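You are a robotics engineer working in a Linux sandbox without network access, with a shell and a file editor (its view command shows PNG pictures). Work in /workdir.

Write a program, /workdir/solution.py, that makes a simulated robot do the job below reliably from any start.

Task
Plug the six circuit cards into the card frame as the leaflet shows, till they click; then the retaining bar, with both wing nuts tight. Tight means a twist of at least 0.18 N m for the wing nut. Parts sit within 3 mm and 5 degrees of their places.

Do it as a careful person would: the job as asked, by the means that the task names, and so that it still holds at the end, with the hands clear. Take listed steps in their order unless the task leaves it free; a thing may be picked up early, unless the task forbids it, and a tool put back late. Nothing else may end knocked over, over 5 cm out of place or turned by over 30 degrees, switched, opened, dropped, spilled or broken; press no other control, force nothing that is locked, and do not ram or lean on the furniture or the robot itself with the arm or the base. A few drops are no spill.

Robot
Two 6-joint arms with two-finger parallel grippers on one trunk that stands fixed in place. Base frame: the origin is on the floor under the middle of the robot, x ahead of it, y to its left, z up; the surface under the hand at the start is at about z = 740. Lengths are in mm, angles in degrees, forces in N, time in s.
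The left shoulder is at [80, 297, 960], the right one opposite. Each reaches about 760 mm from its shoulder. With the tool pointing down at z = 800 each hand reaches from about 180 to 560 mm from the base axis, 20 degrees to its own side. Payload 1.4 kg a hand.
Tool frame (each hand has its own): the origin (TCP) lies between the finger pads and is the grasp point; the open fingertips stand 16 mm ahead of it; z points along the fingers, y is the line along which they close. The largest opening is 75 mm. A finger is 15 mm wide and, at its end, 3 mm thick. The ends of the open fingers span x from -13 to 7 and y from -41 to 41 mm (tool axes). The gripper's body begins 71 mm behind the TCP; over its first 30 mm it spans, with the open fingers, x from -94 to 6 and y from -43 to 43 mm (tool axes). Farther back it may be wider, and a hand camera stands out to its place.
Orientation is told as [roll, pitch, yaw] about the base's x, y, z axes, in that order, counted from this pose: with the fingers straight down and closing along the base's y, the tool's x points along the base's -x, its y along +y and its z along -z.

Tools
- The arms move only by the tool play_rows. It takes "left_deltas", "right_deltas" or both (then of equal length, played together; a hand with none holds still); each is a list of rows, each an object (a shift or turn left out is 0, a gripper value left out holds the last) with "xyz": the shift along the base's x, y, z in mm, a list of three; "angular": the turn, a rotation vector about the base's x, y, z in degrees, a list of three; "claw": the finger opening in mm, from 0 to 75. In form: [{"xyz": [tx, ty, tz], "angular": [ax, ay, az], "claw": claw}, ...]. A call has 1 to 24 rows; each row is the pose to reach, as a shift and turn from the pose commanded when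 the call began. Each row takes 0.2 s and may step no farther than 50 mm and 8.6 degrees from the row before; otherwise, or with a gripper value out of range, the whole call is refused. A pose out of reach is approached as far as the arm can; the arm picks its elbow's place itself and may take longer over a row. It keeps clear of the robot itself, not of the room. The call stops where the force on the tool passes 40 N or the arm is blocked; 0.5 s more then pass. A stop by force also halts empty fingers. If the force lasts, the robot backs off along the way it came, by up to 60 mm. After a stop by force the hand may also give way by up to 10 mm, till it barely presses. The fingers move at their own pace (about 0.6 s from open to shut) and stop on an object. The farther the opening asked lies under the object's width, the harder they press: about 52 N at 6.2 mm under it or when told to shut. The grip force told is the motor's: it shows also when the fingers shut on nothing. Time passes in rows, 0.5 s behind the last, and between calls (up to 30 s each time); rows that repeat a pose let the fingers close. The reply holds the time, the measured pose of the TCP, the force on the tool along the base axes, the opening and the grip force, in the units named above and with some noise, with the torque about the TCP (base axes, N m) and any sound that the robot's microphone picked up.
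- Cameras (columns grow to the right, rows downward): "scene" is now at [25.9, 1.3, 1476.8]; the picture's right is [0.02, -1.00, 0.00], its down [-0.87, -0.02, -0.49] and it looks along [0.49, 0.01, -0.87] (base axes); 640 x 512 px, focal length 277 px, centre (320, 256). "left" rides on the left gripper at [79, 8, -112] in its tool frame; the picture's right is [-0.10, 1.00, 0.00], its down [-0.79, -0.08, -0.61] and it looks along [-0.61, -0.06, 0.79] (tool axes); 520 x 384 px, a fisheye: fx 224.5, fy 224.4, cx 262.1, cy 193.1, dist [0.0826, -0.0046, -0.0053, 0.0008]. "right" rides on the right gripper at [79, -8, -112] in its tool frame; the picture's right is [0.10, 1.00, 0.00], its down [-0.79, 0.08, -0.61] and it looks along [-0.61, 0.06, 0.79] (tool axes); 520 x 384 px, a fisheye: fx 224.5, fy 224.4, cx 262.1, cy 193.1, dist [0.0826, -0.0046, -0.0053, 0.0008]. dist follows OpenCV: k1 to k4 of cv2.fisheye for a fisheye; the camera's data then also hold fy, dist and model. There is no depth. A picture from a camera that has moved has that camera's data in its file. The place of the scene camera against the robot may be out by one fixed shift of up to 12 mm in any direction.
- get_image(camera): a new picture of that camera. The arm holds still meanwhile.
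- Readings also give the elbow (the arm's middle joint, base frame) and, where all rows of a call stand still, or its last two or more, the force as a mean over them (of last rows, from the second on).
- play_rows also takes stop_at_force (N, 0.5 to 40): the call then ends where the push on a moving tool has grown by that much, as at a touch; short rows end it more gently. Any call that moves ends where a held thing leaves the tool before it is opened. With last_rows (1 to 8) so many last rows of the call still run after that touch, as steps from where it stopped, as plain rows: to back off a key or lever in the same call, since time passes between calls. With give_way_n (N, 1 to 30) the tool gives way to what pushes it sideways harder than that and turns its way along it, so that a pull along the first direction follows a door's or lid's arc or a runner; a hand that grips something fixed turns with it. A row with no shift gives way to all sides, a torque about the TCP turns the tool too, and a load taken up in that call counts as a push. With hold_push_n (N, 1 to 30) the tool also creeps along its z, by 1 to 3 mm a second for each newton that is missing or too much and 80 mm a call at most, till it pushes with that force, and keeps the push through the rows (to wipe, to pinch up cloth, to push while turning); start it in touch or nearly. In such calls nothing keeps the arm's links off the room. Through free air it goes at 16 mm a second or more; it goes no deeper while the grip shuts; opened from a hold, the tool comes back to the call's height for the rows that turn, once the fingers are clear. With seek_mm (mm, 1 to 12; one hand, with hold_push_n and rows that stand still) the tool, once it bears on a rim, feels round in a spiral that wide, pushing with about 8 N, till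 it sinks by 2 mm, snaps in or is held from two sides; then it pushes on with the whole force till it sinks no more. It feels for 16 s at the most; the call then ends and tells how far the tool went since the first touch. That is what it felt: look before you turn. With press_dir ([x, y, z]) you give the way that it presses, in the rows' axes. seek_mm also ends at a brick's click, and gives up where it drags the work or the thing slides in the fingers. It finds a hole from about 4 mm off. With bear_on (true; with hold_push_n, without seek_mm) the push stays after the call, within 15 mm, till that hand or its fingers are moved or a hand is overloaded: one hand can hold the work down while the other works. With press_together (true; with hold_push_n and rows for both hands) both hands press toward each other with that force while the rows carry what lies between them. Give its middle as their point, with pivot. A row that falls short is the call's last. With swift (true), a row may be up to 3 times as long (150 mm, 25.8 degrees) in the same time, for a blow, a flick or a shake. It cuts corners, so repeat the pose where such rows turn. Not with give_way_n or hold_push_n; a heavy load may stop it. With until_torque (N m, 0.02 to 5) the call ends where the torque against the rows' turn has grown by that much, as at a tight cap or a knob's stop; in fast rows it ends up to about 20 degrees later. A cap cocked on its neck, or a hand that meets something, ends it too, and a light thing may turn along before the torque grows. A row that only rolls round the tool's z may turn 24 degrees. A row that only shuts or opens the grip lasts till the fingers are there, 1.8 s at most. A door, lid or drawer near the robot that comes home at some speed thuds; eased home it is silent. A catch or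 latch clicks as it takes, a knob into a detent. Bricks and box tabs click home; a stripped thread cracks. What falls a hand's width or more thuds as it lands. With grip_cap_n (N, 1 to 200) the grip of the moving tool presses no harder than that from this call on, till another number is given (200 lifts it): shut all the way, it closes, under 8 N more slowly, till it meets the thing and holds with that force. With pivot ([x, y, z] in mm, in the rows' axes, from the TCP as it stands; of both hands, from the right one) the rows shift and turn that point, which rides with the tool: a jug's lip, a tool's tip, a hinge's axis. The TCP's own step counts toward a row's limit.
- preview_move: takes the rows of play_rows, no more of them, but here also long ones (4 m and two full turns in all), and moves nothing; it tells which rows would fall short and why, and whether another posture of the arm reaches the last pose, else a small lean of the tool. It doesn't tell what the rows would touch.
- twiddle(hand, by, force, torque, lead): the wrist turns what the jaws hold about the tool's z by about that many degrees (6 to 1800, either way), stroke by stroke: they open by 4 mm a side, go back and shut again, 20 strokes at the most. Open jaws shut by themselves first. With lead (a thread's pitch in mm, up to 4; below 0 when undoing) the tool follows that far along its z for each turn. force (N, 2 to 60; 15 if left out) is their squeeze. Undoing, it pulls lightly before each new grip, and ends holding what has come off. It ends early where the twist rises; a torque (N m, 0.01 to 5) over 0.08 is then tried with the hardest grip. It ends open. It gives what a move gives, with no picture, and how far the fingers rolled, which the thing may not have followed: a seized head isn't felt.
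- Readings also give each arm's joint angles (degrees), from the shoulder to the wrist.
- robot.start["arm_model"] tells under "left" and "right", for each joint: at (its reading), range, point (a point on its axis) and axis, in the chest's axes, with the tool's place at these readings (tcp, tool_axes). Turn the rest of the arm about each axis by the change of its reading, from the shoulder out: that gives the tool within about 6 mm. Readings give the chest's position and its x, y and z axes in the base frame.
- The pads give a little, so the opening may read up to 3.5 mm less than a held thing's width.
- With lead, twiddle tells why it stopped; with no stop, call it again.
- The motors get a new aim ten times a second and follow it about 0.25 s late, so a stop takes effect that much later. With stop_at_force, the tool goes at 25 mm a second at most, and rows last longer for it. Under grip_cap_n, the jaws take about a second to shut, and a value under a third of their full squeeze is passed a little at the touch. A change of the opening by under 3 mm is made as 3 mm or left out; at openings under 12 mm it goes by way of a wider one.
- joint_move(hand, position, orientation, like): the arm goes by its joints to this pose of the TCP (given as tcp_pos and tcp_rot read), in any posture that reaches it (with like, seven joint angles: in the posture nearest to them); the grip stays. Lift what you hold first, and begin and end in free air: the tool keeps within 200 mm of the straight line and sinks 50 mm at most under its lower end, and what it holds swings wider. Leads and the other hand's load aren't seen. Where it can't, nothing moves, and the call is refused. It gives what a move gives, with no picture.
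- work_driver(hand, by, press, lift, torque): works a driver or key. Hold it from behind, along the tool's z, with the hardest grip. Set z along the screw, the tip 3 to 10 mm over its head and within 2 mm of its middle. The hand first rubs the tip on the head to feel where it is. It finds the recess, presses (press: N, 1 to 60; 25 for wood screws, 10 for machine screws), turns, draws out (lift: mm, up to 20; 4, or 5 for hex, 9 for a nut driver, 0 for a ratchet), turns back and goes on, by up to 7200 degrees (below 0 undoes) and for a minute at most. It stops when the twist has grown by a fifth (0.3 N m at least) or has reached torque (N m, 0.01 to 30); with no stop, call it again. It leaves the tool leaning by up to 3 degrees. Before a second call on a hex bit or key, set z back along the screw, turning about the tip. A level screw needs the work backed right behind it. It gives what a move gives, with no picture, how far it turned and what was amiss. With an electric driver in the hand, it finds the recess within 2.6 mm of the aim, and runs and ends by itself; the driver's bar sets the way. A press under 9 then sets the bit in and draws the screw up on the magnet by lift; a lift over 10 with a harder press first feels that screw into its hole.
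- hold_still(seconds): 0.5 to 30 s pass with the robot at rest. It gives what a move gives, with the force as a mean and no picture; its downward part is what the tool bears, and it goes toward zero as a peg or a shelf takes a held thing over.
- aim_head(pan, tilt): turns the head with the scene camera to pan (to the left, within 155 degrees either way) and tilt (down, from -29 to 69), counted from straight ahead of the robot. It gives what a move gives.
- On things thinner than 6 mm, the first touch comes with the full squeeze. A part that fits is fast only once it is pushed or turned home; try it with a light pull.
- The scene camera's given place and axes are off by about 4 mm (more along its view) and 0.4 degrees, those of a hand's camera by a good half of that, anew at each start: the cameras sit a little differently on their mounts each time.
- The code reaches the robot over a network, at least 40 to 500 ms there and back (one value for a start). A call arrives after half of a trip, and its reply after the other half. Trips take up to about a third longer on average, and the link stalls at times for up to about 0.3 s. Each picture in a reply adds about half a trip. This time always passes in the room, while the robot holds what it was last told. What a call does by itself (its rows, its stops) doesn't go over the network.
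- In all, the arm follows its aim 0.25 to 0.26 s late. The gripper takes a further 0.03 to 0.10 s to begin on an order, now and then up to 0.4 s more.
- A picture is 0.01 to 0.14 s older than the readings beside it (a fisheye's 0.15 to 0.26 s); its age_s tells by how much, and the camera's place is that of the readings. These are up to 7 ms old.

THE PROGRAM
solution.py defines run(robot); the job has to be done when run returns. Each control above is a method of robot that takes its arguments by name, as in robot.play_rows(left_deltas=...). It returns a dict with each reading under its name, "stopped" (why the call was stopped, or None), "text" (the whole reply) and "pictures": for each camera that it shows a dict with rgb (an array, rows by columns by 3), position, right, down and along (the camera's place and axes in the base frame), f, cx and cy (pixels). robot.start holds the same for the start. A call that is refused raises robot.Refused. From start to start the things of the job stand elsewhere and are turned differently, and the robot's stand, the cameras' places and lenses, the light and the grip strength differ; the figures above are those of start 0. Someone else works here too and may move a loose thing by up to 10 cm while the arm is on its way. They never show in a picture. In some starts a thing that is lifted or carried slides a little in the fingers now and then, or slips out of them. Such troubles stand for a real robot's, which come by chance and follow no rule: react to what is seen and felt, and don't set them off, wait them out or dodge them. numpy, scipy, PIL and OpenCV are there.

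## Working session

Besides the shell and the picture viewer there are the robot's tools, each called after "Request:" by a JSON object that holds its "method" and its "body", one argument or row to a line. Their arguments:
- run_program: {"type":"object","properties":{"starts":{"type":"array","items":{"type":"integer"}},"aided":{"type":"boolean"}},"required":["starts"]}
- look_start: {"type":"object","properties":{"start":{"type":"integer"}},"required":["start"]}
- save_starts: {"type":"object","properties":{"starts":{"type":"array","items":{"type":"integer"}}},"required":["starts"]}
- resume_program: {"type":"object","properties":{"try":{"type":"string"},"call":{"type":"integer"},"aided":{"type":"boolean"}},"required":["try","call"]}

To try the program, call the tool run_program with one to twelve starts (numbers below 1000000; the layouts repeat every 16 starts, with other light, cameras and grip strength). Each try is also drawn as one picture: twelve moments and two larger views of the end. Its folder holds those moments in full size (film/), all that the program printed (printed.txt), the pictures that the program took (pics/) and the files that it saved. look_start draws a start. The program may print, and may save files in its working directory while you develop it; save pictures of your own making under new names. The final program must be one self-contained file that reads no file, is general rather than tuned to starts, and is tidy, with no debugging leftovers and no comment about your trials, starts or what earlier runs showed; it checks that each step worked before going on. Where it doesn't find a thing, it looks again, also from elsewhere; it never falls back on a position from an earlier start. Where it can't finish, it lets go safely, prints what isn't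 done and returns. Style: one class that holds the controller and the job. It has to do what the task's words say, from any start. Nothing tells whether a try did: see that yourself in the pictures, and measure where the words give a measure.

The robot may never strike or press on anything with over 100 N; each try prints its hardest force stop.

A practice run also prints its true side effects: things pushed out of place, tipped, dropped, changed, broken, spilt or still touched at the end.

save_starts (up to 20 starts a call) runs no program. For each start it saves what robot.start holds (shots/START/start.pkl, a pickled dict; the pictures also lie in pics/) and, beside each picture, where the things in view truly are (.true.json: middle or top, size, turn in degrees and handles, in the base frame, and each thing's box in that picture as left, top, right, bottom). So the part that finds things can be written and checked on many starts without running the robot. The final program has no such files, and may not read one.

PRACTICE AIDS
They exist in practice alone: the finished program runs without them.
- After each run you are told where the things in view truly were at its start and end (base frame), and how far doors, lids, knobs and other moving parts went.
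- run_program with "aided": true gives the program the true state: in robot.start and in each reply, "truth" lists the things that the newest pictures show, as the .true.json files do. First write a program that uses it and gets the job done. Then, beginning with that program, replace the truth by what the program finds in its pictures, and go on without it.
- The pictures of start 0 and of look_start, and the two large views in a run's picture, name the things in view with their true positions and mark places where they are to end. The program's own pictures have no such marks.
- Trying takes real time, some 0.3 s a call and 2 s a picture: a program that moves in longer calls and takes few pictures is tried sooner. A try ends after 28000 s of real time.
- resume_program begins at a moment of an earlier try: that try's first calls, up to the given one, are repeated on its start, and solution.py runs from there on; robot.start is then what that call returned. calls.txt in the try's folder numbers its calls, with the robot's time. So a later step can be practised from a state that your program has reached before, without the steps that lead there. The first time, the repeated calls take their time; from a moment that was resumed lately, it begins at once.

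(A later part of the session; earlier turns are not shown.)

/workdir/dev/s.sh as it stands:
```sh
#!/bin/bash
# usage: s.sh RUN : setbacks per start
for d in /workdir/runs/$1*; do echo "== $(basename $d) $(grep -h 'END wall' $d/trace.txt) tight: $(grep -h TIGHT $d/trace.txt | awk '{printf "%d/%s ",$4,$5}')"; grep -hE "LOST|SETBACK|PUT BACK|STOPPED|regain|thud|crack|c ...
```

Request:
{"method": "run_program", "body": {
  "starts": [231,237,239,240,242,243,245,247,249,251,252,254]
}}

```text
start 231: the program ran to its end; ended at 1307 s after 600 calls; force stops 0; side effects: none; picture: runs/054_start231/film.png
truly, at the start (base frame, mm): card frame middle [462.0, -70.0, 804.0], turned 97.0 degrees; retaining bar middle [492.0, -286.0, 765.0], turned -1.0 degrees; yellow circuit card middle [523.0, 176.0, 789.0], turned -95.0 degrees; blue circuit card middle [399.0, 136.0, 789.0], turned -95.0 degrees; red circuit card middle [519.0, 132.0, 789.0], turned 85.0 degrees; white circuit card middle [407.0, 236.0, 789.0], turned -95.0 degrees; green circuit card middle [527.0, 226.0, 789.0], turned -95.0 degrees; black circuit card middle [403.0, 186.0, 789.0], turned -95.0 degrees; wing nut middle [344.0, -352.0, 756.0], turned 160.0 degrees; clamp board middle [491.0, -321.0, 751.0], turned -91.0 degrees; slotted board middle [493.0, 181.0, 753.0], turned -95.0 degrees
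truly, at the end (base frame, mm): card frame middle [462.0, -70.0, 804.0], turned 97.0 degrees; retaining bar middle [462.0, -70.0, 853.0], turned 97.0 degrees; yellow circuit card middle [472.0, -158.0, 810.0], turned 96.0 degrees; blue circuit card middle [468.0, -122.0, 809.0], turned 97.0 degrees; red circuit card middle [463.0, -86.0, 810.0], turned 97.0 degrees; white circuit card middle [459.0, -51.0, 810.0], turned 97.0 degrees; green circuit card middle [455.0, -15.0, 810.0], turned 97.0 degrees; black circuit card middle [450.0, 21.0, 809.0], turned 97.0 degrees; wing nut middle [447.0, 47.0, 866.0], turned 88.0 degrees; wing nut middle [476.0, -187.0, 866.0], turned 64.0 degrees; clamp board middle [492.0, -321.0, 751.0], turned -91.0 degrees
All cards, the bar and both nuts are in place.

start 237: the program ran to its end; ended at 1329 s after 612 calls; force stops 0; side effects: none; picture: runs/054_start237/film.png
truly, at the start (base frame, mm): card frame middle [469.0, 80.0, 804.0], turned -27.0 degrees; retaining bar middle [473.0, -172.0, 765.0], turned -2.0 degrees; yellow circuit card middle [527.0, 304.0, 789.0], turned -90.0 degrees; blue circuit card middle [407.0, 254.0, 789.0], turned -90.0 degrees; red circuit card middle [527.0, 259.0, 789.0], turned 90.0 degrees; white circuit card middle [407.0, 354.0, 789.0], turned -90.0 degrees; green circuit card middle [527.0, 354.0, 789.0], turned -90.0 degrees; black circuit card middle [407.0, 304.0, 789.0], turned -90.0 degrees; wing nut middle [419.0, -222.0, 756.0], turned 14.0 degrees; wing nut middle [512.0, -222.0, 756.0], turned 126.0 degrees; clamp board middle [471.0, -207.0, 751.0], turned -92.0 degrees; putty tin middle [570.0, -425.0, 757.0], turned -100.0 degrees; slotted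 board middle [497.0, 307.0, 753.0], turned -90.0 degrees; record brush middle [665.0, -425.0, 759.0], turned -8.0 degrees
truly, at the end (base frame, mm): card frame middle [469.0, 80.0, 804.0], turned -27.0 degrees; retaining bar middle [469.0, 81.0, 853.0], turned -27.0 degrees; yellow circuit card middle [391.0, 121.0, 810.0], turned -27.0 degrees; blue circuit card middle [423.0, 105.0, 810.0], turned -27.0 degrees; red circuit card middle [455.0, 88.0, 810.0], turned -27.0 degrees; white circuit card middle [487.0, 72.0, 810.0], turned -27.0 degrees; green circuit card middle [519.0, 56.0, 810.0], turned -27.0 degrees; black circuit card middle [551.0, 40.0, 810.0], turned -27.0 degrees; wing nut middle [364.0, 134.0, 866.0], turned 102.0 degrees; wing nut middle [575.0, 28.0, 866.0], turned 73.0 degrees; slotted board middle [497.0, 307.0, 753.0], turned -90.0 degrees; putty tin middle [570.0, -425.0, 757.0], turned -100.0 degrees
All cards, the bar and both nuts are in place.

start 239: the program ran to its end; ended at 1118 s after 525 calls; force stops 0; side effects: none; picture: runs/054_start239/film.png
truly, at the start (base frame, mm): card frame middle [427.0, 31.0, 804.0], turned -70.0 degrees; retaining bar middle [446.0, -214.0, 765.0], turned 3.0 degrees; yellow circuit card middle [464.0, 289.0, 789.0], turned -91.0 degrees; blue circuit card middle [343.0, 240.0, 789.0], turned -91.0 degrees; red circuit card middle [463.0, 244.0, 789.0], turned 89.0 degrees; white circuit card middle [345.0, 340.0, 789.0], turned -91.0 degrees; green circuit card middle [465.0, 339.0, 789.0], turned -91.0 degrees; black circuit card middle [344.0, 290.0, 789.0], turned -91.0 degrees; wing nut middle [350.0, -173.0, 756.0], turned 168.0 degrees; wing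 nut middle [306.0, -308.0, 756.0], turned 59.0 degrees; slotted board middle [434.0, 292.0, 753.0], turned -91.0 degrees; clamp board middle [448.0, -249.0, 751.0], turned -87.0 degrees
truly, at the end (base frame, mm): card frame middle [427.0, 31.0, 804.0], turned -70.0 degrees; retaining bar middle [428.0, 31.0, 853.0], turned 110.0 degrees; yellow circuit card middle [397.0, 114.0, 810.0], turned -70.0 degrees; blue circuit card middle [410.0, 80.0, 810.0], turned -70.0 degrees; red circuit card middle [422.0, 47.0, 810.0], turned -70.0 degrees; white circuit card middle [434.0, 13.0, 809.0], turned -70.0 degrees; green circuit card middle [447.0, -22.0, 810.0], turned -70.0 degrees; black circuit card middle [459.0, -55.0, 810.0], turned -70.0 degrees; wing nut middle [387.0, 142.0, 866.0], turned 98.0 degrees; wing nut middle [468.0, -80.0, 866.0], turned 78.0 degrees; slotted board middle [434.0, 292.0, 753.0], turned -91.0 degrees; putty tin middle [520.0, -475.0, 757.0], turned -100.0 degrees; clamp board middle [448.0, -249.0, 751.0], turned -87.0 degrees
All cards, the bar and both nuts are in place.

start 240: the program ran to its end; ended at 1372 s after 570 calls; force stops 0; side effects: none; picture: runs/054_start240/film.png
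truly, at the start (base frame, mm): card frame middle [412.0, 32.0, 804.0], turned -55.0 degrees; retaining bar middle [398.0, -212.0, 765.0], turned -4.0 degrees; yellow circuit card middle [421.0, 290.0, 789.0], turned -88.0 degrees; blue circuit card middle [303.0, 237.0, 789.0], turned -88.0 degrees; red circuit card middle [422.0, 246.0, 789.0], turned 92.0 degrees; white circuit card middle [300.0, 337.0, 789.0], turned -88.0 degrees; green circuit card middle [420.0, 340.0, 789.0], turned -88.0 degrees; black circuit card middle [301.0, 287.0, 789.0], turned -88.0 degrees; wing nut middle [309.0, -161.0, 756.0], turned 174.0 degrees; wing nut middle [502.0, -302.0, 756.0], turned -125.0 degrees; slotted board middle [391.0, 292.0, 753.0], turned -88.0 degrees; clamp board middle [395.0, -247.0, 751.0], turned -94.0 degrees
truly, at the end (base frame, mm): card frame middle [411.0, 32.0, 804.0], turned -55.0 degrees; retaining bar middle [412.0, 33.0, 853.0], turned -55.0 degrees; yellow circuit card middle [361.0, 105.0, 810.0], turned -55.0 degrees; blue circuit card middle [382.0, 76.0, 810.0], turned -55.0 degrees; red circuit card middle [402.0, 46.0, 810.0], turned -55.0 degrees; white circuit card middle [423.0, 17.0, 810.0], turned -55.0 degrees; green circuit card middle [444.0, -13.0, 810.0], turned -55.0 degrees; black circuit card middle [464.0, -43.0, 809.0], turned -55.0 degrees; wing nut middle [344.0, 129.0, 866.0], turned -169.0 degrees; wing nut middle [479.0, -64.0, 866.0], turned 74.0 degrees; putty tin middle [470.0, -475.0, 757.0], turned -100.0 degrees; slotted board middle [391.0, 292.0, 753.0], turned -88.0 degrees; clamp board middle [395.0, -247.0, 751.0], turned -94.0 degrees; record brush middle [565.0, -475.0, 759.0], turned -8.0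 degrees
All cards, the bar and both nuts are in place.

start 242: the program ran to its end; ended at 1188 s after 561 calls; force stops 0; side effects: none; picture: runs/054_start242/film.png
truly, at the start (base frame, mm): card frame middle [442.0, 33.0, 804.0], turned -131.0 degrees; retaining bar middle [478.0, -201.0, 765.0], turned -5.0 degrees; yellow circuit card middle [521.0, 274.0, 789.0], turned -91.0 degrees; blue circuit card middle [400.0, 228.0, 789.0], turned -91.0 degrees; red circuit card middle [520.0, 230.0, 789.0], turned 89.0 degrees; white circuit card middle [402.0, 328.0, 789.0], turned -91.0 degrees; green circuit card middle [522.0, 324.0, 789.0], turned -91.0 degrees; black circuit card middle [401.0, 278.0, 789.0], turned -91.0 degrees; wing nut middle [517.0, -160.0, 756.0], turned -137.0 degrees; wing nut middle [334.0, -309.0, 756.0], turned -123.0 degrees; slotted board middle [491.0, 278.0, 753.0], turned -91.0 degrees; clamp board middle [476.0, -236.0, 751.0], turned -95.0 degrees
truly, at the end (base frame, mm): card frame middle [442.0, 33.0, 804.0], turned -131.0 degrees; retaining bar middle [442.0, 34.0, 853.0], turned 49.0 degrees; yellow circuit card middle [500.0, 99.0, 810.0], turned -131.0 degrees; blue circuit card middle [476.0, 72.0, 809.0], turned -131.0 degrees; red circuit card middle [453.0, 45.0, 809.0], turned -131.0 degrees; white circuit card middle [429.0, 18.0, 810.0], turned -131.0 degrees; green circuit card middle [405.0, -9.0, 809.0], turned -131.0 degrees; black circuit card middle [381.0, -36.0, 809.0], turned -131.0 degrees; wing nut middle [364.0, -56.0, 866.0], turned 84.0 degrees; wing nut middle [520.0, 122.0, 866.0], turned 80.0 degrees; slotted board middle [491.0, 278.0, 753.0], turned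 -91.0 degrees; putty tin middle [570.0, -475.0, 757.0], turned -100.0 degrees
All cards, the bar and both nuts are in place.

start 243: the program ran to its end; ended at 1500 s after 730 calls; force stops 0; side effects: none; picture: runs/054_start243/film.png
truly, at the start (base frame, mm): card frame middle [495.0, -63.0, 804.0], turned -50.0 degrees; retaining bar middle [496.0, -290.0, 765.0], turned -6.0 degrees; yellow circuit card middle [519.0, 184.0, 789.0], turned -87.0 degrees; blue circuit card middle [401.0, 128.0, 789.0], turned -87.0 degrees; red circuit card middle [521.0, 139.0, 789.0], turned 93.0 degrees; white circuit card middle [396.0, 228.0, 789.0], turned -87.0 degrees; green circuit card middle [516.0, 234.0, 789.0], turned -87.0 degrees; black circuit card middle [399.0, 178.0, 789.0], turned -87.0 degrees; wing nut middle [490.0, -210.0, 746.0], turned -1.0 degrees; wing nut middle [522.0, -402.0, 756.0], turned -1.0 degrees; clamp board middle [492.0, -325.0, 751.0], turned -96.0 degrees; putty tin middle [570.0, -575.0, 757.0], turned -100.0 degrees; slotted board middle [489.0, 185.0, 753.0], turned -87.0 degrees
truly, at the end (base frame, mm): card frame middle [495.0, -63.0, 804.0], turned -50.0 degrees; retaining bar middle [495.0, -63.0, 853.0], turned -50.0 degrees; yellow circuit card middle [439.0, 5.0, 810.0], turned -50.0 degrees; blue circuit card middle [462.0, -23.0, 810.0], turned -50.0 degrees; red circuit card middle [485.0, -50.0, 810.0], turned -49.0 degrees; white circuit card middle [508.0, -78.0, 810.0], turned -50.0 degrees; green circuit card middle [531.0, -105.0, 810.0], turned -51.0 degrees; black circuit card middle [555.0, -133.0, 810.0], turned -50.0 degrees; wing nut middle [420.0, 27.0, 866.0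], turned -100.0 degrees; wing nut middle [571.0, -153.0, 866.0], turned 59.0 degrees; clamp board middle [492.0, -325.0, 751.0], turned -96.0 degrees
All cards, the bar and both nuts are in place.

start 245: the program ran to its end; ended at 1421 s after 701 calls; force stops 0; side effects: none; picture: runs/054_start245/film.png
truly, at the start (base frame, mm): card frame middle [304.0, 74.0, 804.0], turned -33.0 degrees; retaining bar middle [350.0, -126.0, 765.0], turned -4.0 degrees; yellow circuit card middle [346.0, 316.0, 789.0], turned -89.0 degrees; blue circuit card middle [228.0, 263.0, 789.0], turned -89.0 degrees; red circuit card middle [347.0, 271.0, 789.0], turned 91.0 degrees; white circuit card middle [225.0, 363.0, 789.0], turned -89.0 degrees; green circuit card middle [345.0, 366.0, 789.0], turned -89.0 degrees; black circuit card middle [226.0, 313.0, 789.0], turned -89.0 degrees; wing nut middle [187.0, -162.0, 749.0], turned 33.0 degrees; wing nut middle [269.0, -230.0, 756.0], turned 70.0 degrees; slotted board middle [316.0, 318.0, 753.0], turned -89.0 degrees; clamp board middle [348.0, -161.0, 751.0], turned -94.0 degrees; control unit leaflet middle [648.0, 72.0, 873.0], turned -94.0 degrees
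truly, at the end (base frame, mm): card frame middle [329.0, 56.0, 804.0], turned -33.0 degrees; retaining bar middle [328.0, 57.0, 853.0], turned -33.0 degrees; yellow circuit card middle [255.0, 105.0, 810.0], turned -33.0 degrees; blue circuit card middle [285.0, 86.0, 810.0], turned -33.0 degrees; red circuit card middle [316.0, 66.0, 810.0], turned -33.0 degrees; white circuit card middle [346.0, 46.0, 810.0], turned -33.0 degrees; green circuit card middle [376.0, 27.0, 810.0], turned -33.0 degrees; black circuit card middle [406.0, 7.0, 810.0], turned -33.0 degrees; wing nut middle [428.0, -7.0, 866.0], turned 4.0 degrees; wing nut middle [230.0, 121.0, 866.0], turned -142.0 degrees; slotted board middle [316.0, 318.0, 753.0], turned -89.0 degrees; putty tin middle [420.0, -425.0, 757.0], turned -100.0 degrees; record brush middle [515.0, -425.0, 759.0], turned -8.0 degrees; clamp board middle [348.0, -161.0, 751.0], turned -94.0 degrees; wooden case middle [525.0, -590.0, 755.0], turned -90.0 degrees
Setback: something is in the way of the left hand.
All cards, the bar and both nuts are in place.

start 247: the program ran to its end; ended at 1453 s after 587 calls; force stops 0; side effects: none; picture: runs/054_start247/film.png
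truly, at the start (base frame, mm): card frame middle [462.0, -70.0, 804.0], turned 97.0 degrees; retaining bar middle [492.0, -286.0, 765.0], turned -1.0 degrees; yellow circuit card middle [523.0, 176.0, 789.0], turned -95.0 degrees; blue circuit card middle [399.0, 136.0, 789.0], turned -95.0 degrees; red circuit card middle [519.0, 132.0, 789.0], turned 85.0 degrees; white circuit card middle [407.0, 236.0, 789.0], turned -95.0 degrees; green circuit card middle [527.0, 226.0, 789.0], turned -95.0 degrees; black circuit card middle [403.0, 186.0, 789.0], turned -95.0 degrees; wing nut middle [519.0, -326.0, 756.0], turned -13.0 degrees; wing nut middle [344.0, -352.0, 756.0], turned 160.0 degrees; slotted board middle [493.0, 181.0, 753.0], turned -95.0 degrees; clamp board middle [491.0, -321.0, 751.0], turned -91.0 degrees
truly, at the end (base frame, mm): card frame middle [462.0, -70.0, 804.0], turned 97.0 degrees; retaining bar middle [461.0, -70.0, 853.0], turned 97.0 degrees; yellow circuit card middle [472.0, -158.0, 809.0], turned 97.0 degrees; blue circuit card middle [468.0, -122.0, 809.0], turned 97.0 degrees; red circuit card middle [463.0, -87.0, 809.0], turned 97.0 degrees; white circuit card middle [459.0, -51.0, 810.0], turned 97.0 degrees; green circuit card middle [455.0, -15.0, 810.0], turned 97.0 degrees; black circuit card middle [450.0, 21.0, 809.0], turned 97.0 degrees; wing nut middle [447.0, 47.0, 866.0], turned 88.0 degrees; wing nut middle [476.0, -187.0, 866.0], turned 64.0 degrees; clamp board middle [492.0, -321.0, 751.0], turned -91.0 degrees
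All cards, the bar and both nuts are in place.

start 249: the program ran to its end; ended at 1451 s after 621 calls; force stops 0; side effects: none; picture: runs/054_start249/film.png
truly, at the start (base frame, mm): card frame middle [452.0, 140.0, 804.0], turned -175.0 degrees; retaining bar middle [490.0, -135.0, 765.0], turned 0.0 degrees; yellow circuit card middle [527.0, 319.0, 789.0], turned -92.0 degrees; blue circuit card middle [405.0, 273.0, 789.0], turned -92.0 degrees; red circuit card middle [525.0, 275.0, 789.0], turned 88.0 degrees; white circuit card middle [408.0, 373.0, 789.0], turned -92.0 degrees; green circuit card middle [528.0, 369.0, 789.0], turned -92.0 degrees; black circuit card middle [407.0, 323.0, 789.0], turned -92.0 degrees; wing nut middle [329.0, -181.0, 749.0], turned 137.0 degrees; wing nut middle [432.0, -79.0, 749.0], turned -40.0 degrees; clamp board middle [490.0, -170.0, 751.0], turned -90.0 degrees; slotted board middle [497.0, 323.0, 753.0], turned -92.0 degrees
truly, at the end (base frame, mm): card frame middle [452.0, 140.0, 804.0], turned -175.0 degrees; retaining bar middle [451.0, 139.0, 853.0], turned 5.0 degrees; yellow circuit card middle [541.0, 148.0, 810.0], turned -175.0 degrees; blue circuit card middle [504.0, 144.0, 810.0], turned -175.0 degrees; red circuit card middle [469.0, 141.0, 810.0], turned -175.0 degrees; white circuit card middle [433.0, 138.0, 810.0], turned -175.0 degrees; green circuit card middle [397.0, 134.0, 810.0], turned -175.0 degrees; black circuit card middle [361.0, 131.0, 810.0], turned -175.0 degrees; wing nut middle [334.0, 129.0, 866.0], turned 109.0 degrees; slotted board middle [497.0, 323.0, 753.0], turned -92.0 degrees
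Looking again: the first wing nut has slipped.
Looking again: the first wing nut has slipped.
All cards, the bar and both nuts are in place.

start 251: the program ran to its end; ended at 1328 s after 639 calls; force stops 0; side effects: none; picture: runs/054_start251/film.png
truly, at the start (base frame, mm): card frame middle [527.0, -30.0, 804.0], turned -9.0 degrees; retaining bar middle [517.0, -281.0, 765.0], turned 6.0 degrees; yellow circuit card middle [562.0, 170.0, 789.0], turned -85.0 degrees; blue circuit card middle [447.0, 109.0, 789.0], turned -85.0 degrees; red circuit card middle [566.0, 126.0, 789.0], turned 95.0 degrees; white circuit card middle [438.0, 209.0, 789.0], turned -85.0 degrees; green circuit card middle [558.0, 220.0, 789.0], turned -85.0 degrees; black circuit card middle [443.0, 159.0, 789.0], turned -85.0 degrees; wing nut middle [491.0, -387.0, 756.0], turned -146.0 degrees; wing nut middle [518.0, -237.0, 756.0], turned -97.0 degrees; clamp board middle [521.0, -316.0, 751.0], turned -84.0 degrees; slotted board middle [532.0, 170.0, 753.0], turned -85.0 degrees
truly, at the end (base frame, mm): card frame middle [495.0, -25.0, 804.0], turned -13.0 degrees; retaining bar middle [496.0, -25.0, 853.0], turned -13.0 degrees; yellow circuit card middle [409.0, -5.0, 810.0], turned -13.0 degrees; blue circuit card middle [444.0, -13.0, 810.0], turned -13.0 degrees; red circuit card middle [480.0, -21.0, 810.0], turned -13.0 degrees; white circuit card middle [514.0, -29.0, 810.0], turned -13.0 degrees; green circuit card middle [550.0, -37.0, 810.0], turned -13.0 degrees; black circuit card middle [585.0, -45.0, 810.0], turned -13.0 degrees; wing nut middle [610.0, -51.0, 866.0], turned 72.0 degrees; wing nut middle [380.0, 2.0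, 866.0], turned -96.0 degrees; clamp board middle [521.0, -316.0, 751.0], turned -84.0 degrees
All cards, the bar and both nuts are in place.

start 252: the program ran to its end; ended at 1193 s after 578 calls; force stops 0; side effects: none; picture: runs/054_start252/film.png
truly, at the start (base frame, mm): card frame middle [365.0, -87.0, 804.0], turned -23.0 degrees; retaining bar middle [396.0, -302.0, 765.0], turned -4.0 degrees; yellow circuit card middle [412.0, 152.0, 789.0], turned -92.0 degrees; blue circuit card middle [291.0, 106.0, 789.0], turned -92.0 degrees; red circuit card middle [411.0, 107.0, 789.0], turned 88.0 degrees; white circuit card middle [294.0, 206.0, 789.0], turned -92.0 degrees; green circuit card middle [414.0, 202.0, 789.0], turned -92.0 degrees; black circuit card middle [293.0, 156.0, 789.0], turned -92.0 degrees; wing nut middle [292.0, -419.0, 750.0], turned -163.0 degrees; wing nut middle [368.0, -346.0, 756.0], turned -55.0 degrees; slotted board middle [383.0, 155.0, 753.0], turned -92.0 degrees; clamp board middle [394.0, -337.0, 751.0], turned -94.0 degrees; control unit leaflet middle [699.0, -171.0, 873.0], turned -96.0 degrees
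truly, at the end (base frame, mm): card frame middle [365.0, -87.0, 804.0], turned -23.0 degrees; retaining bar middle [365.0, -88.0, 853.0], turned -23.0 degrees; yellow circuit card middle [284.0, -52.0, 809.0], turned -24.0 degrees; blue circuit card middle [317.0, -66.0, 810.0], turned -23.0 degrees; red circuit card middle [350.0, -80.0, 809.0], turned -23.0 degrees; white circuit card middle [383.0, -95.0, 810.0], turned -24.0 degrees; green circuit card middle [416.0, -109.0, 810.0], turned -24.0 degrees; black circuit card middle [449.0, -123.0, 810.0], turned -24.0 degrees; wing nut middle [473.0, -134.0, 866.0], turned -112.0 degrees; wing nut middle [257.0, -40.0, 866.0], turned 95.0 degrees; clamp board middle [394.0, -337.0, 751.0], turned -94.0 degrees; putty tin middle [470.0, -575.0, 757.0], turned -100.0 degrees; record brush middle [565.0, -575.0, 759.0], turned -8.0 degrees
All cards, the bar and both nuts are in place.

start 254: the program ran to its end; ended at 1458 s after 675 calls; force stops 0; side effects: none; picture: runs/054_start254/film.png
truly, at the start (base frame, mm): card frame middle [469.0, -125.0, 804.0], turned -9.0 degrees; retaining bar middle [482.0, -310.0, 765.0], turned -5.0 degrees; yellow circuit card middle [506.0, 96.0, 789.0], turned -94.0 degrees; blue circuit card middle [383.0, 55.0, 789.0], turned -94.0 degrees; red circuit card middle [503.0, 52.0, 789.0], turned 86.0 degrees; white circuit card middle [390.0, 154.0, 789.0], turned -94.0 degrees; green circuit card middle [509.0, 146.0, 789.0], turned -94.0 degrees; black circuit card middle [386.0, 105.0, 789.0], turned -94.0 degrees; wing nut middle [497.0, -424.0, 756.0], turned -111.0 degrees; wing nut middle [548.0, -392.0, 756.0], turned 27.0 degrees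; clamp board middle [479.0, -345.0, 751.0], turned -95.0 degrees; slotted board middle [476.0, 101.0, 753.0], turned -94.0 degrees
truly, at the end (base frame, mm): card frame middle [469.0, -125.0, 804.0], turned -9.0 degrees; retaining bar middle [469.0, -125.0, 853.0], turned -9.0 degrees; yellow circuit card middle [382.0, -111.0, 809.0], turned -9.0 degrees; blue circuit card middle [418.0, -116.0, 810.0], turned -9.0 degrees; red circuit card middle [453.0, -122.0, 810.0], turned -9.0 degrees; white circuit card middle [488.0, -128.0, 809.0], turned -9.0 degrees; green circuit card middle [524.0, -133.0, 810.0], turned -9.0 degrees; black circuit card middle [560.0, -139.0, 810.0], turned -9.0 degrees; wing nut middle [352.0, -106.0, 866.0], turned 74.0 degrees; wing nut middle [586.0, -143.0, 866.0], turned -121.0 degrees; clamp board middle [479.0, -345.0, 751.0], turned -95.0 degrees
All cards, the bar and both nuts are in place.
```

```bash
cd /workdir && ls && ls src tmp | head -80 && wc -l solution.py tmp/final_053.py && bash dev/s.sh 054 2>&1 | head -80
```

```text
dev
pics
runs
shots
solution.py
src
start0
tmp
src:
00_head.py
04_const.py
05_const.py
10_geom.py
15_kin.py
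20_vision.py
25_search.py
27_fallen.py
30_models.py
35_room.py
50_core.py
55_move.py
60_survey.py
65_hold.py
67_loose.py
70_cards.py
72_bar.py
74_nuts.py
76_screw.py
80_job.py
90_run.py

tmp:
a.py
a.txt
all.png
b.png
b.txt
bound.pkl
c1.pkl
c2.pkl
drop_0_blue.pkl
drop_0_green.pkl
drop_16_blue.pkl
drop_16_white.pkl
drop_16_yellow.pkl
drop_25_black.pkl
drop_25_blue.pkl
drop_25_white.pkl
drop_25_yellow.pkl
drop_28_blue.pkl
drop_28_green.pkl
drop_28_yellow.pkl
drop_2_red.pkl
drop_2_yellow.pkl
drop_4_black.pkl
drop_4_blue.pkl
drop_4_white.pkl
drop_6_blue.pkl
drop_6_green.pkl
e.py
e1.py
e2.py
e3.py
e4.py
f2.pkl
f3.pkl
final.py
final_053.py
g9a.npy
g9b.npy
holds0.pkl
holds1.pkl
m.png
m2.png
n1.py
n2.py
n3.py
n4.py
ov.pkl
q0.pkl
q1.pkl
r1.py
r2.py
res0.pkl
res1.pkl
src_031
src_033
src_036
  2549 solution.py
  2446 tmp/final_053.py
  4995 total
== 054_start231 600 1307s END wall 1224 cpu 64 tight: 2206/0.36 2201/0.37 
68 159s STOPPED stopped in row 7 (left hand): the arm was blocked; the commanded pose is now the measured one
68 159s cut
== 054_start237 612 1329s END wall 1225 cpu 62 tight: 2210/0.43 2212/0.38 
== 054_start239 525 1118s END wall 1055 cpu 58 tight: 2206/0.40 2201/0.35 
== 054_start240 570 1372s END wall 1228 cpu 55 tight: 2210/0.42 2206/0.37 
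== 054_start242 561 1188s END wall 1099 cpu 54 tight: 2211/0.41 2206/0.43 
== 054_start243 730 1500s END wall 1384 cpu 77 tight: 2210/0.38 2234/0.40 
125 257s STOPPED stopped in row 7 (left hand): the arm was blocked; the commanded pose is now the measured one
125 257s cut
147 303s STOPPED stopped in row 7 (left hand): the arm was blocked; the commanded pose is now the measured one
147 303s cut
== 054_start245 701 1421s END wall 1349 cpu 84 tight: 2219/0.39 2206/0.40 
556 1097s SETBACK RuntimeError('something is in the way of the left hand')
== 054_start247 587 1453s END wall 1264 cpu 62 tight: 2206/0.41 2201/0.35 
58 156s STOPPED stopped in row 7 (left hand): the arm was blocked; the commanded pose is now the measured one
58 156s cut
== 054_start249 621 1451s END wall 1303 cpu 70 tight: 2229/0.37 2201/0.35 
199 457s STOPPED stopped in row 6 (right hand): the held thing left the tool; the commanded pose is now the measured one
199 457s cut
199 457s LOST LookupError('the first wing nut has slipped')
== 054_start251 639 1328s END wall 1266 cpu 63 tight: 2206/0.37 2226/0.36 
219 438s STOPPED stopped in row 7 (left hand): the arm was blocked; the commanded pose is now the measured one
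219 438s cut
== 054_start252 578 1193s END wall 1121 cpu 66 tight: 2209/0.36 2201/0.36 
== 054_start254 675 1458s END wall 1333 cpu 65 tight: 2206/0.36 2235/0.44 
```

```bash
cd /workdir && cat src/74_nuts.py
```

```text
    # -------------------------------------------------------------- finding and standing the nuts

    def nut_places(self, view, middle, half):
        """Places round `middle` where a picture shows something like a lying or standing nut."""
        camera, bare = self.camera(view), Bag(**{**vars(view.beyond), 'free': view.beyond.free.copy()})
        for name in LANDMARKS:
            solids = [s for s in self.bodies[name] if s.edges and s.colour != 'wood'] + self.load_of(name)
            if name != 'clamp board':
                hide(bare, solids, inv(camera) @ self.where(name), 2)
        rests = [rest for rest in nut_rests() if round(tilt_of(rest)) in (0, 90) and rest[2, 3] < 9]
        places = likely_places(bare, camera, model_of(nut_solids(), 1.3), rests,
                               np.r_[middle[:2], TABLE + 14], half)
        self.trace('places', [(round(s, 2), p[:2].round()) for s, p in places[:4]])
        known = [self.where(name)[:2, 3] for name in NUTS if name in self.parts]
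        return [(score, place) for score, place in places
                if score > 0.17 and self.front < place[0] < self.back - 50 and place[1] > self.side
                and all(norm(place[:2] - other) > 22 for other in known)]

    def study(self, name, place):
        """Make out from two sides how a nut lies at a place; says whether one is there."""
        hand, support = nearest_hand(place), self.nearest_board(place)
        spot, views, blanks = carry(inv(self.where(support)), place) * (1, 1, 0), [], 0
        self.grip(hand, NUT_OPENING)
        for turn in (-45, 45, 90, -90, 0):
            place = carry(self.where(support), spot)
            lookout = self.vantage(hand, place, bearing_of(hand, place) + turn, 805)
            if lookout is None or len(views) == 2 or blanks == 2:
                continue
            self.travel(hand, lookout)
            self.parts.pop(name, None)
            view = self.look(hand)
            places = self.nut_places(view, carry(self.where(support), spot), 45)
            if not places:
                blanks += 1
                continue
            if not views:
                spot = carry(inv(self.where(support)), places[0][1]) * (1, 1, 0)
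            views.append((view.beyond, inv(self.where(support)) @ self.camera(view)))
        if not views:
            return False
        score, found = best_rest(views, model_of(nut_solids(), 1.3), nut_rests(), spot)
        self.trace('study', name, score, found, tilt_of(found.pose), found.pose[:3, 3])
        if score < 0.23 or found.quality < 0.48:
            return False
        self.parts[name] = nut_part(support, levelled(found.pose))
        return True

    def find_nut(self, name, near):
        """Search near a place, then round the clamp board, then round the other things.

        The other nut is noted too if it shows, so that the hands keep clear of it.
        """
        rounds = [[('clamp board', (0, y, 0)) for y in (-125, 0, 115)],
                  [('frame', (x, y, 0)) for x, y in ((-150, 0), (0, 110), (150, 0), (0, -110))],
                  [('card board', (0, y, 0)) for y in (-125, 115)]]
        if near is not None:
            if self.study(name, near):
                return
            mark = min(LANDMARKS, key=lambda mark: norm(self.where(mark)[:2, 3] - near[:2]))
            rounds.insert(0, [(mark, carry(inv(self.where(mark)), near) * (1, 1, 0))])
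        for lookouts in rounds:
            places, tried = [], []
            for mark, spot in lookouts:
                view = self.inspect(nearest_hand(carry(self.where(mark), spot)), mark, 0, 900, spot)
                places += [(score, mark, carry(inv(self.where(mark)), place))
                           for score, place in self.nut_places(view, carry(self.where(mark), spot), 200)]
            for score, mark, spot in sorted(places, key=lambda place: -place[0]):
                place = carry(self.where(mark), spot)
                missing = [nut for nut in (name, *NUTS) if nut not in self.parts and (nut == name or score > 0.27)]
                if missing and len(tried) < 5 and all(norm(place - other) > 25 for other in tried):
                    tried.append(place)
                    self.study(missing[0], place)
            if name in self.parts:
                return
        raise RuntimeError(f'the {name} is not to be seen')

    def rough_move(self, name):
        """Any grip at all on a nut whose wing tips are out of reach, and a free place to lay it."""
        nut, where, blocks = self.parts[name], self.where(name), self.obstacles(but=[name])
        body, grips = skin(nut.solids, 2), []
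        middle = carry(where, body.mean(0))
        hand = nearest_hand(middle)
        for yaw, lean, aside in product(HEADINGS, range(-35, 46, 5), (-4, 0, 4)):
            tool = aim(middle, yaw, lean) @ pose((aside, 0, 4 - FINGERTIP))
            room = min(self.room(hand, tool), self.room(hand, raised(tool, 25)))
            if room < 1 or not self.in_sight(hand, tool, middle):
                continue
            tool = lowest_clear(hand, gripper_skin(hand, NUT_OPENING), tool, blocks)
            if tool is not None:
                hold = purchase(inv(tool) @ where, [body])
                grips.append((max(5 - room, 0) / 4 - 10 * hold + self.whim(), inv(where) @ tool))
        nut.axis, nut.widths = None, (3, 36)
        for cost, grip in sorted(grips, key=lambda grip: grip[0])[:5]:
            plan = self.set_down_plan(name, hand, grip, tilt_of(where))
            if plan:
                return Bag(cost=cost, hand=hand, grip=grip, target=plan[1], to_goal=False)
        raise RuntimeError(f'the {name} lies out of reach')

    def next_move(self, name, reaches):
        """What to do with a nut that is bound for a stud.

        It goes there at once if a hand can hold it upright over the stud. Otherwise it is stood
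        where a hand can take it so, stood anywhere, or laid ready for being stood up.
        """
        def upright(grip):
            return lean_for(squared(inv(grip), 0), 0)

        def onto_stud(hand, grip):
            miss, lean = upright(grip)
            costs = reaches.get((hand, lean))
            if miss < 6 and costs is not None and costs.min() < 8:
                return costs.min(), aim((0, 0, 0), HEADINGS[costs.argmin()], lean)

        def fits(where):
            return any(onto_stud(hand, grip) for hand, lean in reaches
                       for _, grip in self.end_grips(hand, name, where, [lean]))

        def ready(hand, where):
            return any(upright(grip)[0] < 17 for _, grip in self.end_grips(hand, name, where, (-35, -30, 40, 45)))

        if self.parts[name].axis is None:
            raise LookupError(f'it is not known how the {name} lies')
        return self.best_move(
            name, onto_stud,
            lambda hand, grip: self.set_down_plan(name, hand, grip, 0, fits),
            lambda hand, grip: self.set_down_plan(name, hand, grip, 0),
            lambda hand, grip: self.set_down_plan(name, hand, grip, 90, lambda where: ready(hand, where)),
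        ) or self.rough_move(name)
```

```bash
cd /workdir && ls runs | tail -15 && D=$(ls -d runs/054_start245*) && ls $D && grep -n "SETBACK" $D/printed.txt && awk 'NR>=1' $D/printed.txt | grep -n "" | sed -n "$(( $(grep -n SETBACK $D/printed.txt | head -1 | cut -d: -f1) - 40 )),+75p" | cut -c1-220
```

```text
053_start235
053_start236
053_start238
054_start231
054_start237
054_start239
054_start240
054_start242
054_start243
054_start245
054_start247
054_start249
054_start251
054_start252
054_start254
before bar.pkl
before black.pkl
before blue.pkl
before first wing nut.pkl
before green.pkl
before red.pkl
before second wing nut.pkl
before white.pkl
before yellow.pkl
calls.txt
film
film.png
pics
printed.txt
snaps.pkl
solution.py
trace.txt
```

```bash
cd /workdir && cat src/55_move.py
```

```text
    # -------------------------------------------------------------- moving

    def play(self, hand, aims, **options):
        """Send joint aims as rows; returns the last reply."""
        arm = self.arms[hand]
        poses = [arm.command]
        for joints in aims:
            start, goal = poses[-1], arm_pose(hand, np.clip(joints, JOINT_LOW - 1, JOINT_HIGH + 1))
            count = int(max(np.divide(gap(start, goal), (48, 8.2)))) + 1
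            poses += [between(start, goal, (k + 1) / count) for k in range(count)]
        heard = ''
        for first in range(1, len(poses), 24):
            batch, origin = poses[first:first + 24], arm.command
            rows = [{'xyz': (p[:3, 3] - origin[:3, 3]).tolist(),
                     'angular': vec_of(p[:3, :3] @ origin[:3, :3].T).tolist()} for p in batch]
            reply = self.call('play_rows', **{hand + '_deltas': rows}, **options)
            heard += reply['text']
            arm.command = batch[-1]
            if reply['stopped'] or 'short by' in reply['text']:
                self.trace('cut')
                self.halted(hand)
                break
        for name, part in self.riders(hand).items():
            if arm.opening < part.widths[0] - 0.5:
                raise LookupError(f'the {name} has slipped')
        return Bag(stopped=reply['stopped'], clicked='snap' in heard or 'click' in heard)

    def halted(self, hand):
        arm = self.arms[hand]
        arm.command, arm.goal, arm.adrift = arm.read, self.tool(hand), True

    def follow(self, hand, path, forces=None, **options):
        """Take the tool through true joint angles, leading each joint by its friction."""
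        arm = self.arms[hand]
        if arm.adrift:
            self.anchor(hand)
        last, aims = arm_joints(hand, arm.goal), []
        for k, joints in enumerate(path):
            arm.lead = np.clip(arm.lead + (joints - last) / 0.25, -1, 1)
            arm.target = joints - self.bias(hand, joints - self.state[STATE[hand][:6]])
            extra = 0 if forces is None else yielding(hand, joints, forces[k])
            aims.append(arm.target + JOINT_FRICTION * arm.lead - JOINT_DROOP + arm.trim + extra)
            last = joints
        arm.goal = arm_pose(hand, last)
        return self.play(hand, aims + aims[-1:], **options)

    def glide(self, hand, goal, step=6.0, **options):
        return self.follow(hand, straight(hand, self.arms[hand].goal, goal, step), **options)

    def press(self, hand, force, start=(0, 0, 0), rows=4):
        """Stay in place and let the push go from `start` to `force`."""
        joints = arm_joints(hand, self.arms[hand].goal)
        return self.follow(hand, [joints] * rows, np.linspace(start, force, rows + 1)[1:])

    def retrim(self, hand):
        """After a move through free air: allow next time for what the joints fell short."""
        arm = self.arms[hand]
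        if not arm.adrift:
            arm.trim = np.clip(arm.trim + 0.35 * (arm.target - arm.joints), -3, 3)

    def grip(self, hand, opening, squeeze=200):
        if self.call('play_rows', **{hand + '_deltas': [{'claw': float(opening)}]}, grip_cap_n=squeeze)['stopped']:
            self.halted(hand)
        return self.arms[hand].opening

    def obstacles(self, but=()):
        frame = self.where('frame')
        blocks = [block(pose(), (-500, 1500), (-1500, 1500), (0, TABLE)),
                  block(frame, (-128, 128), (-62, 61), (0, 31)),
                  block(frame, (-95, 95), (-34, 34), (0, SOCKET_TOP))] + self.walls
        blocks += [block(frame, (-95, 95), (34 * s, 43 * s), (0, GUIDE_TOP)) for s in (-1, 1)]
        for x in STUDS:
            blocks += [block(frame, (x - 6, x + 6), (-6, 6), (0, POST_TOP)),
                       block(frame, (x - 3, x + 3), (-3, 3), (0, STUD_TOP))]
        for name in LANDMARKS[1:]:
            blocks += blocks_of(self.bodies[name], self.where(name))
        for name, part in self.parts.items():
            if part.on not in SIDE and name not in but:
                blocks += blocks_of(part.solids, self.where(name))
        return blocks

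    def outline(self, hand):
        """Points on the gripper and on what it holds."""
        load = self.load_of(hand)
        points = gripper_skin(hand, self.arms[hand].opening)
        return np.vstack([points, skin(load, 6)]) if load else points

    def route(self, hand, start, goal):
        """Joint angles from one pose to another that keep as clear of everything as may be."""
        points, blocks = self.outline(hand), self.obstacles()
        ends = [(end, clearance(hand, points, end, blocks) - 1) for end in (start, goal)]

        def stopover(end, rise, drift):
            for share in np.linspace(1, 0, 11):
                trial = shifted(end, (*drift, share * rise))
                if room_left(hand, trial) > 2:
                    return arm_joints(hand, trial)
            return arm_joints(hand, end)

        def rate(stops, enough):
            path, worst = [], 0.0
            for joints, far in zip(stops, stops[1:]):
                while norm(far - joints) > 1e-6 and worst > enough:
                    here = arm_pose(hand, joints)
                    room = clearance(hand, points, here, blocks)
                    wanted = min([22] + [free + 0.3 * gap(here, end)[0] for end, free in ends])
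                    worst = min(worst, room - wanted)
                    speed = gap(here, arm_pose(hand, joints + 0.01 * unit(far - joints)))
                    step = np.clip(0.8 * room, 7, 36)
                    stride = 0.01 / max(np.divide(speed, (step, min(0.4 * step, 7.5))))
                    joints = joints + min(stride, 9, norm(far - joints)) * unit(far - joints)
                    path.append(joints)
            return worst, path

        first, last = arm_joints(hand, start), arm_joints(hand, goal)
        best = rate([first, last], -np.inf)
        for attempt in range(150):
            if best[0] > -0.5 - attempt / 12:
                break
            drifts = self.random.normal(0, np.clip(attempt - 3, 0, 40), (2, 2))
            rises = [30 * (attempt + 1)] * 2 if attempt < 4 else self.random.uniform(15, 170, 2)
            stops = [stopover(*choice) for choice in zip((start, goal), rises, drifts)]
            if attempt > 4 and attempt % 2:
                stops.insert(1, np.mean(stops, 0) - (0, *self.random.uniform(0, 25, 2), 0, 0, 0))
            best = max(best, rate([first, *stops, last], best[0]), key=lambda way: way[0])
        self.trace('route', best[0], attempt, len(best[1]))
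        if best[0] < -17:
            raise RuntimeError(f'the {hand} arm finds no clear way')
        return best[1]

    def travel(self, hand, goal):
        """Go round all obstacles to a pose in free air."""
        arm = self.arms[hand]
        if max(room_left(hand, goal), self.room(hand, goal)) < -1:
            raise RuntimeError('a place that the job needs is out of reach')
        if self.busy != hand:
            self.park()
        self.busy = hand
        for _ in range(3):
            arm.goal = self.tool(hand)
            path = [arm_joints(hand, arm.goal)] + self.route(hand, arm.goal, goal)
            ease = [path[-1] + share * (path[max(len(path) - 2, 0)] - path[-1]) for share in (0.4, 0.1, 0)]
            self.follow(hand, path[1:-1] + ease)
            if not arm.adrift:
                return self.retrim(hand)
        raise RuntimeError(f'the {hand} arm is held up on its way')

    def anchor(self, hand):
        """After a stop the robot's aim is unknown: give it a known one."""
        arm = self.arms[hand]
        here = raised(arm.read, 3)
        angles = Rotation.from_matrix(here[:3, :3] @ DOWN).as_euler('xyz', degrees=True)
        with suppress(RuntimeError):
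            self.call('joint_move', hand=hand, position=here[:3, 3].tolist(),
                      orientation=angles.tolist(), like=np.insert(arm.joints, 2, 0).tolist())
            arm.command = here
        arm.adrift, arm.trim = False, np.zeros(6)

    def park(self):
        if self.busy:
            self.travel(self.busy, parking(self.busy))
        self.busy = None

    def home_in(self, hand, wanted, look, work, within, height=12.0, tries=3):
        """Repeat one and the same approach till the camera shows the tool where it is wanted.

        `work` holds the points (tool frame) that matter, `within` the level and the upright
        miss that they may have. Returns whether they got there.
        """
        def there():
            miss = carry(self.tool(hand), work) - carry(wanted(), work)
            self.trace('miss', miss, self.arms[hand].target - self.arms[hand].joints)
            return norm(miss[:, :2], axis=1).max() < within[0] and np.abs(miss[:, 2]).max() < within[1]

        offset = inv(wanted()) @ run_in(hand, wanted(), np.mean(work, 0), height + 6)
        for _, repeat in product(range(tries), range(4)):
            goal = wanted()
            above = raised(goal, 0.6 * height)
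            self.follow(hand, straight(hand, self.arms[hand].goal, goal @ offset, 14)
                        + straight(hand, goal @ offset, above, 6)[:-1] + straight(hand, above, goal, 3))
            if self.arms[hand].adrift or gap(self.tool(hand), goal)[0] > 11:
                self.glide(hand, raised(self.tool(hand), 25))
                raise RuntimeError(f'something is in the way of the {hand} hand')
            self.retrim(hand)
            if repeat == 3 or there():
                look()
                if there():
                    return True
        return False
```

```bash
cd /workdir && D=runs/054_start245 && N=$(grep -n SETBACK $D/trace.txt | head -1 | cut -d: -f1) && sed -n "$((N-45)),$((N+30))p" $D/trace.txt | cut -c1-230; cat $D/printed.txt | head -20
```

```text
530 1038s lowered [-2.32 1.56 -1.39 0.23 0. -0.54] [-1.3, -0.9, 1.2]
533 1042s route 0.00 0 7
535 1045s PIC right
535 1045s sight clamp board q0.74 n224 [-0.64 0.46 0.21 0.12 0.26 -0.11] 0.66
535 1045s sight frame q0.72 n1064 [-0.74 -0.63 0.45 -0.08 0.14 0.08] 1.20
535 1045s sight card board q0.00 n0 [0. 0. 0. 0. 0. 0.] 0.00
535 1045s places [(0.63, array([ 293., -149.])), (0.18, array([ 253., -203.])), (0.1, array([ 253., -113.])), (0.1, array([ 343., -113.]))]
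535 1045s route 0.00 0 13
537 1049s PIC right
537 1049s sight clamp board q0.76 n395 [-0.52 -0.37 0.37 0.08 -0.2 -0.03] 1.10
537 1049s sight frame q0.76 n205 [ 1.24 -0.28 1. 0.07 0.17 -0.17] 2.48
537 1049s places [(0.48, array([ 292., -148.])), (0.16, array([ 248., -137.])), (0.06, array([ 259., -194.])), (0.05, array([ 310., -104.]))]
537 1049s study second wing nut 0.4737264 q0.78 n295 100.96 [ -4.99 -38.26 17.98]
537 1049s plan namespace(cost=np.float64(2.5018071472695738), hand='right', lean=5, first=np.int64(130), sweep=180)
537 1049s MOVE left False 4.88 [350.76 151.46 741.08] 10.00 [ 64. 41. 112. -18. 94. 4.]
538 1053s route 0.00 0 23
540 1059s route 0.00 4 44
543 1070s PIC left
543 1070s sight clamp board q0.75 n561 [ 0.66 -4.72 2.06 -0.3 -0.75 0.15] 29.61
543 1070s sight frame q0.62 n175 [-1.59 -1.05 -0.57 0.14 -0.49 0.34] 4.12
543 1070s sight card board q0.00 n0 [0. 0. 0. 0. 0. 0.] 0.00
543 1070s refit second wing nut q0.66 n176 [ 0. 0.13 -0.13 -0.1 1.03 0.71]
544 1074s miss [[-1.88 0.69 -0.25]] [ 0.02 0.15 0. -0.51 0.47 -0.08]
545 1077s miss [[-1.11 0.3 -0.38]] [-0.11 0.04 0.01 -0.23 -0.03 0.04]
546 1077s PIC left
546 1077s sight clamp board q0.73 n542 [ 0.67 -0.2 0.59 0.02 -0.23 0.12] 1.63
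546 1077s sight frame q0.66 n175 [-0.44 -0.21 -0.58 -0.09 -0.32 0.03] 1.29
546 1077s sight card board q0.00 n0 [0. 0. 0. 0. 0. 0.] 0.00
546 1077s refit second wing nut q0.59 n146 [ 0.04 -0.03 1.16 0.14 0.07 0.95]
546 1077s miss [[-0.23 -0.09 -0.77]] [-0.11 0.04 0.01 -0.23 -0.03 0.04]
548 1080s width0 31.40
548 1080s at [-0.53 -0.37 1.85 -0.6 -0.1 0.55]
549 1081s width 31.00
551 1083s PIC left
551 1083s sight clamp board q0.74 n525 [-0.08 0.44 1.27 0.04 -0.19 -0.05] 1.52
551 1083s sight frame q0.63 n189 [-1.28 -0.11 0.01 0.16 -0.35 0.28] 2.74
551 1083s sight card board q0.00 n0 [0. 0. 0. 0. 0. 0.] 0.00
551 1083s refit second wing nut q0.61 n143 [-0.28 -0.08 -0.5 -0.11 -0.05 0.04]
551 1083s in hand [-0.34 0.3 0.4 0.07 0.11 0.01]
551 1083s route 0.00 6 29
554 1091s PIC left
554 1091s sight frame q0.66 n1419 [-1.35 0.1 -2.08 -0.08 0.77 -0.6 ] 14.85
554 1091s sight card board q0.76 n581 [-1.37 -6.6 -0.46 -0.26 -0.11 0.1 ] 20.55
554 1091s sight clamp board q0.49 n131 [ 0.02 -1.11 -0.19 0.05 0.01 -0.08] 0.70
554 1091s refit second wing nut q0.71 n142 [-0.06 -0.23 0.08 -0.11 -0.03 -0.06]
556 1097s SETBACK RuntimeError('something is in the way of the left hand')
556 1097s plan namespace(cost=np.float64(2.783274250409066), hand='right', lean=5, first=np.int64(140), sweep=180)
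556 1097s MOVE left False 3.88 [380.67 151.43 741.04] 9.58 [ 4. 42. 106. 47. 58. 63.]
556 1097s route 0.00 0 3
558 1100s PIC left
558 1100s sight frame q0.71 n1269 [-1.02 -0.52 -0.03 -0.52 0.34 -0.1 ] 4.03
558 1100s sight card board q0.75 n611 [-0.43 -0.72 -0.04 -0.18 -0.11 0.18] 1.94
558 1100s sight clamp board q0.63 n78 [ 0.16 0.1 0.17 0.03 -0. -0.06] 0.23
558 1100s refit second wing nut q0.72 n142 [ 0.01 -0.06 -0.02 -0.08 -0.02 -0.06]
559 1103s miss [[ 2.13 -0. 0.27]] [ 0.07 -0.13 0.39 -0.04 0.11 -0.03]
560 1103s PIC left
560 1103s sight frame q0.78 n852 [ 0.11 -0.34 0.35 -0.39 0.09 -0.24] 2.79
560 1103s sight card board q0.77 n454 [ 0.32 0.13 0. -0.3 -0.24 0.17] 1.44
560 1103s sight clamp board q0.42 n17 [ 0.19 -0.03 0.22 0.03 0.01 -0.04] 0.08
560 1103s refit second wing nut q0.70 n142 [-0. -0.03 -0.04 -0.08 -0.01 -0.04]
560 1103s miss [[1.91 0.25 0.2 ]] [ 0.07 -0.13 0.39 -0.04 0.11 -0.03]
561 1105s lowered [ 1.46 1.05 0.42 0.04 -0.16 0.19] [-1.7, -0.3, 1.3]
564 1109s route 0.00 0 32
567 1117s PIC left
567 1117s sight frame q0.71 n1276 [ 1.33 -1.57 1.04 -0.34 -0.54 0.31] 7.33
567 1117s sight card board q0.86 n51 [ 0.14 -1.19 -0.68 -0.15 -0.08 0.42] 3.08
567 1117s sight clamp board q0.46 n154 [-0.05 0.22 -0.88 0.15 0.36 0.11] 0.99
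567 1117s places [(0.48, array([382., 155.])), (0.11, array([381., 107.]))]
567 1117s route 0.00 0 13
569 1122s PIC left
569 1122s sight frame q0.70 n683 [-1.92 0.42 -2.23 0.52 0.31 0.36] 7.20
569 1122s sight card board q0.75 n596 [ 0.27 -0.63 0.25 -0.28 -0.04 0.4 ] 2.01
569 1122s sight clamp board q0.01 n67 [ 0.07 -0.03 0.07 0.01 0. -0.02] 0.00
569 1122s places [(0.49, array([381., 153.]))]
569 1122s study second wing nut 0.46356255 q0.73 n331 3.72 [161.24 67.58 -0.08]
569 1122s plan namespace(cost=np.float64(2.679043322367641), hand='right', lean=5, first=np.int64(120), sweep=180)
Setback: something is in the way of the left hand.
All cards, the bar and both nuts are in place.
```

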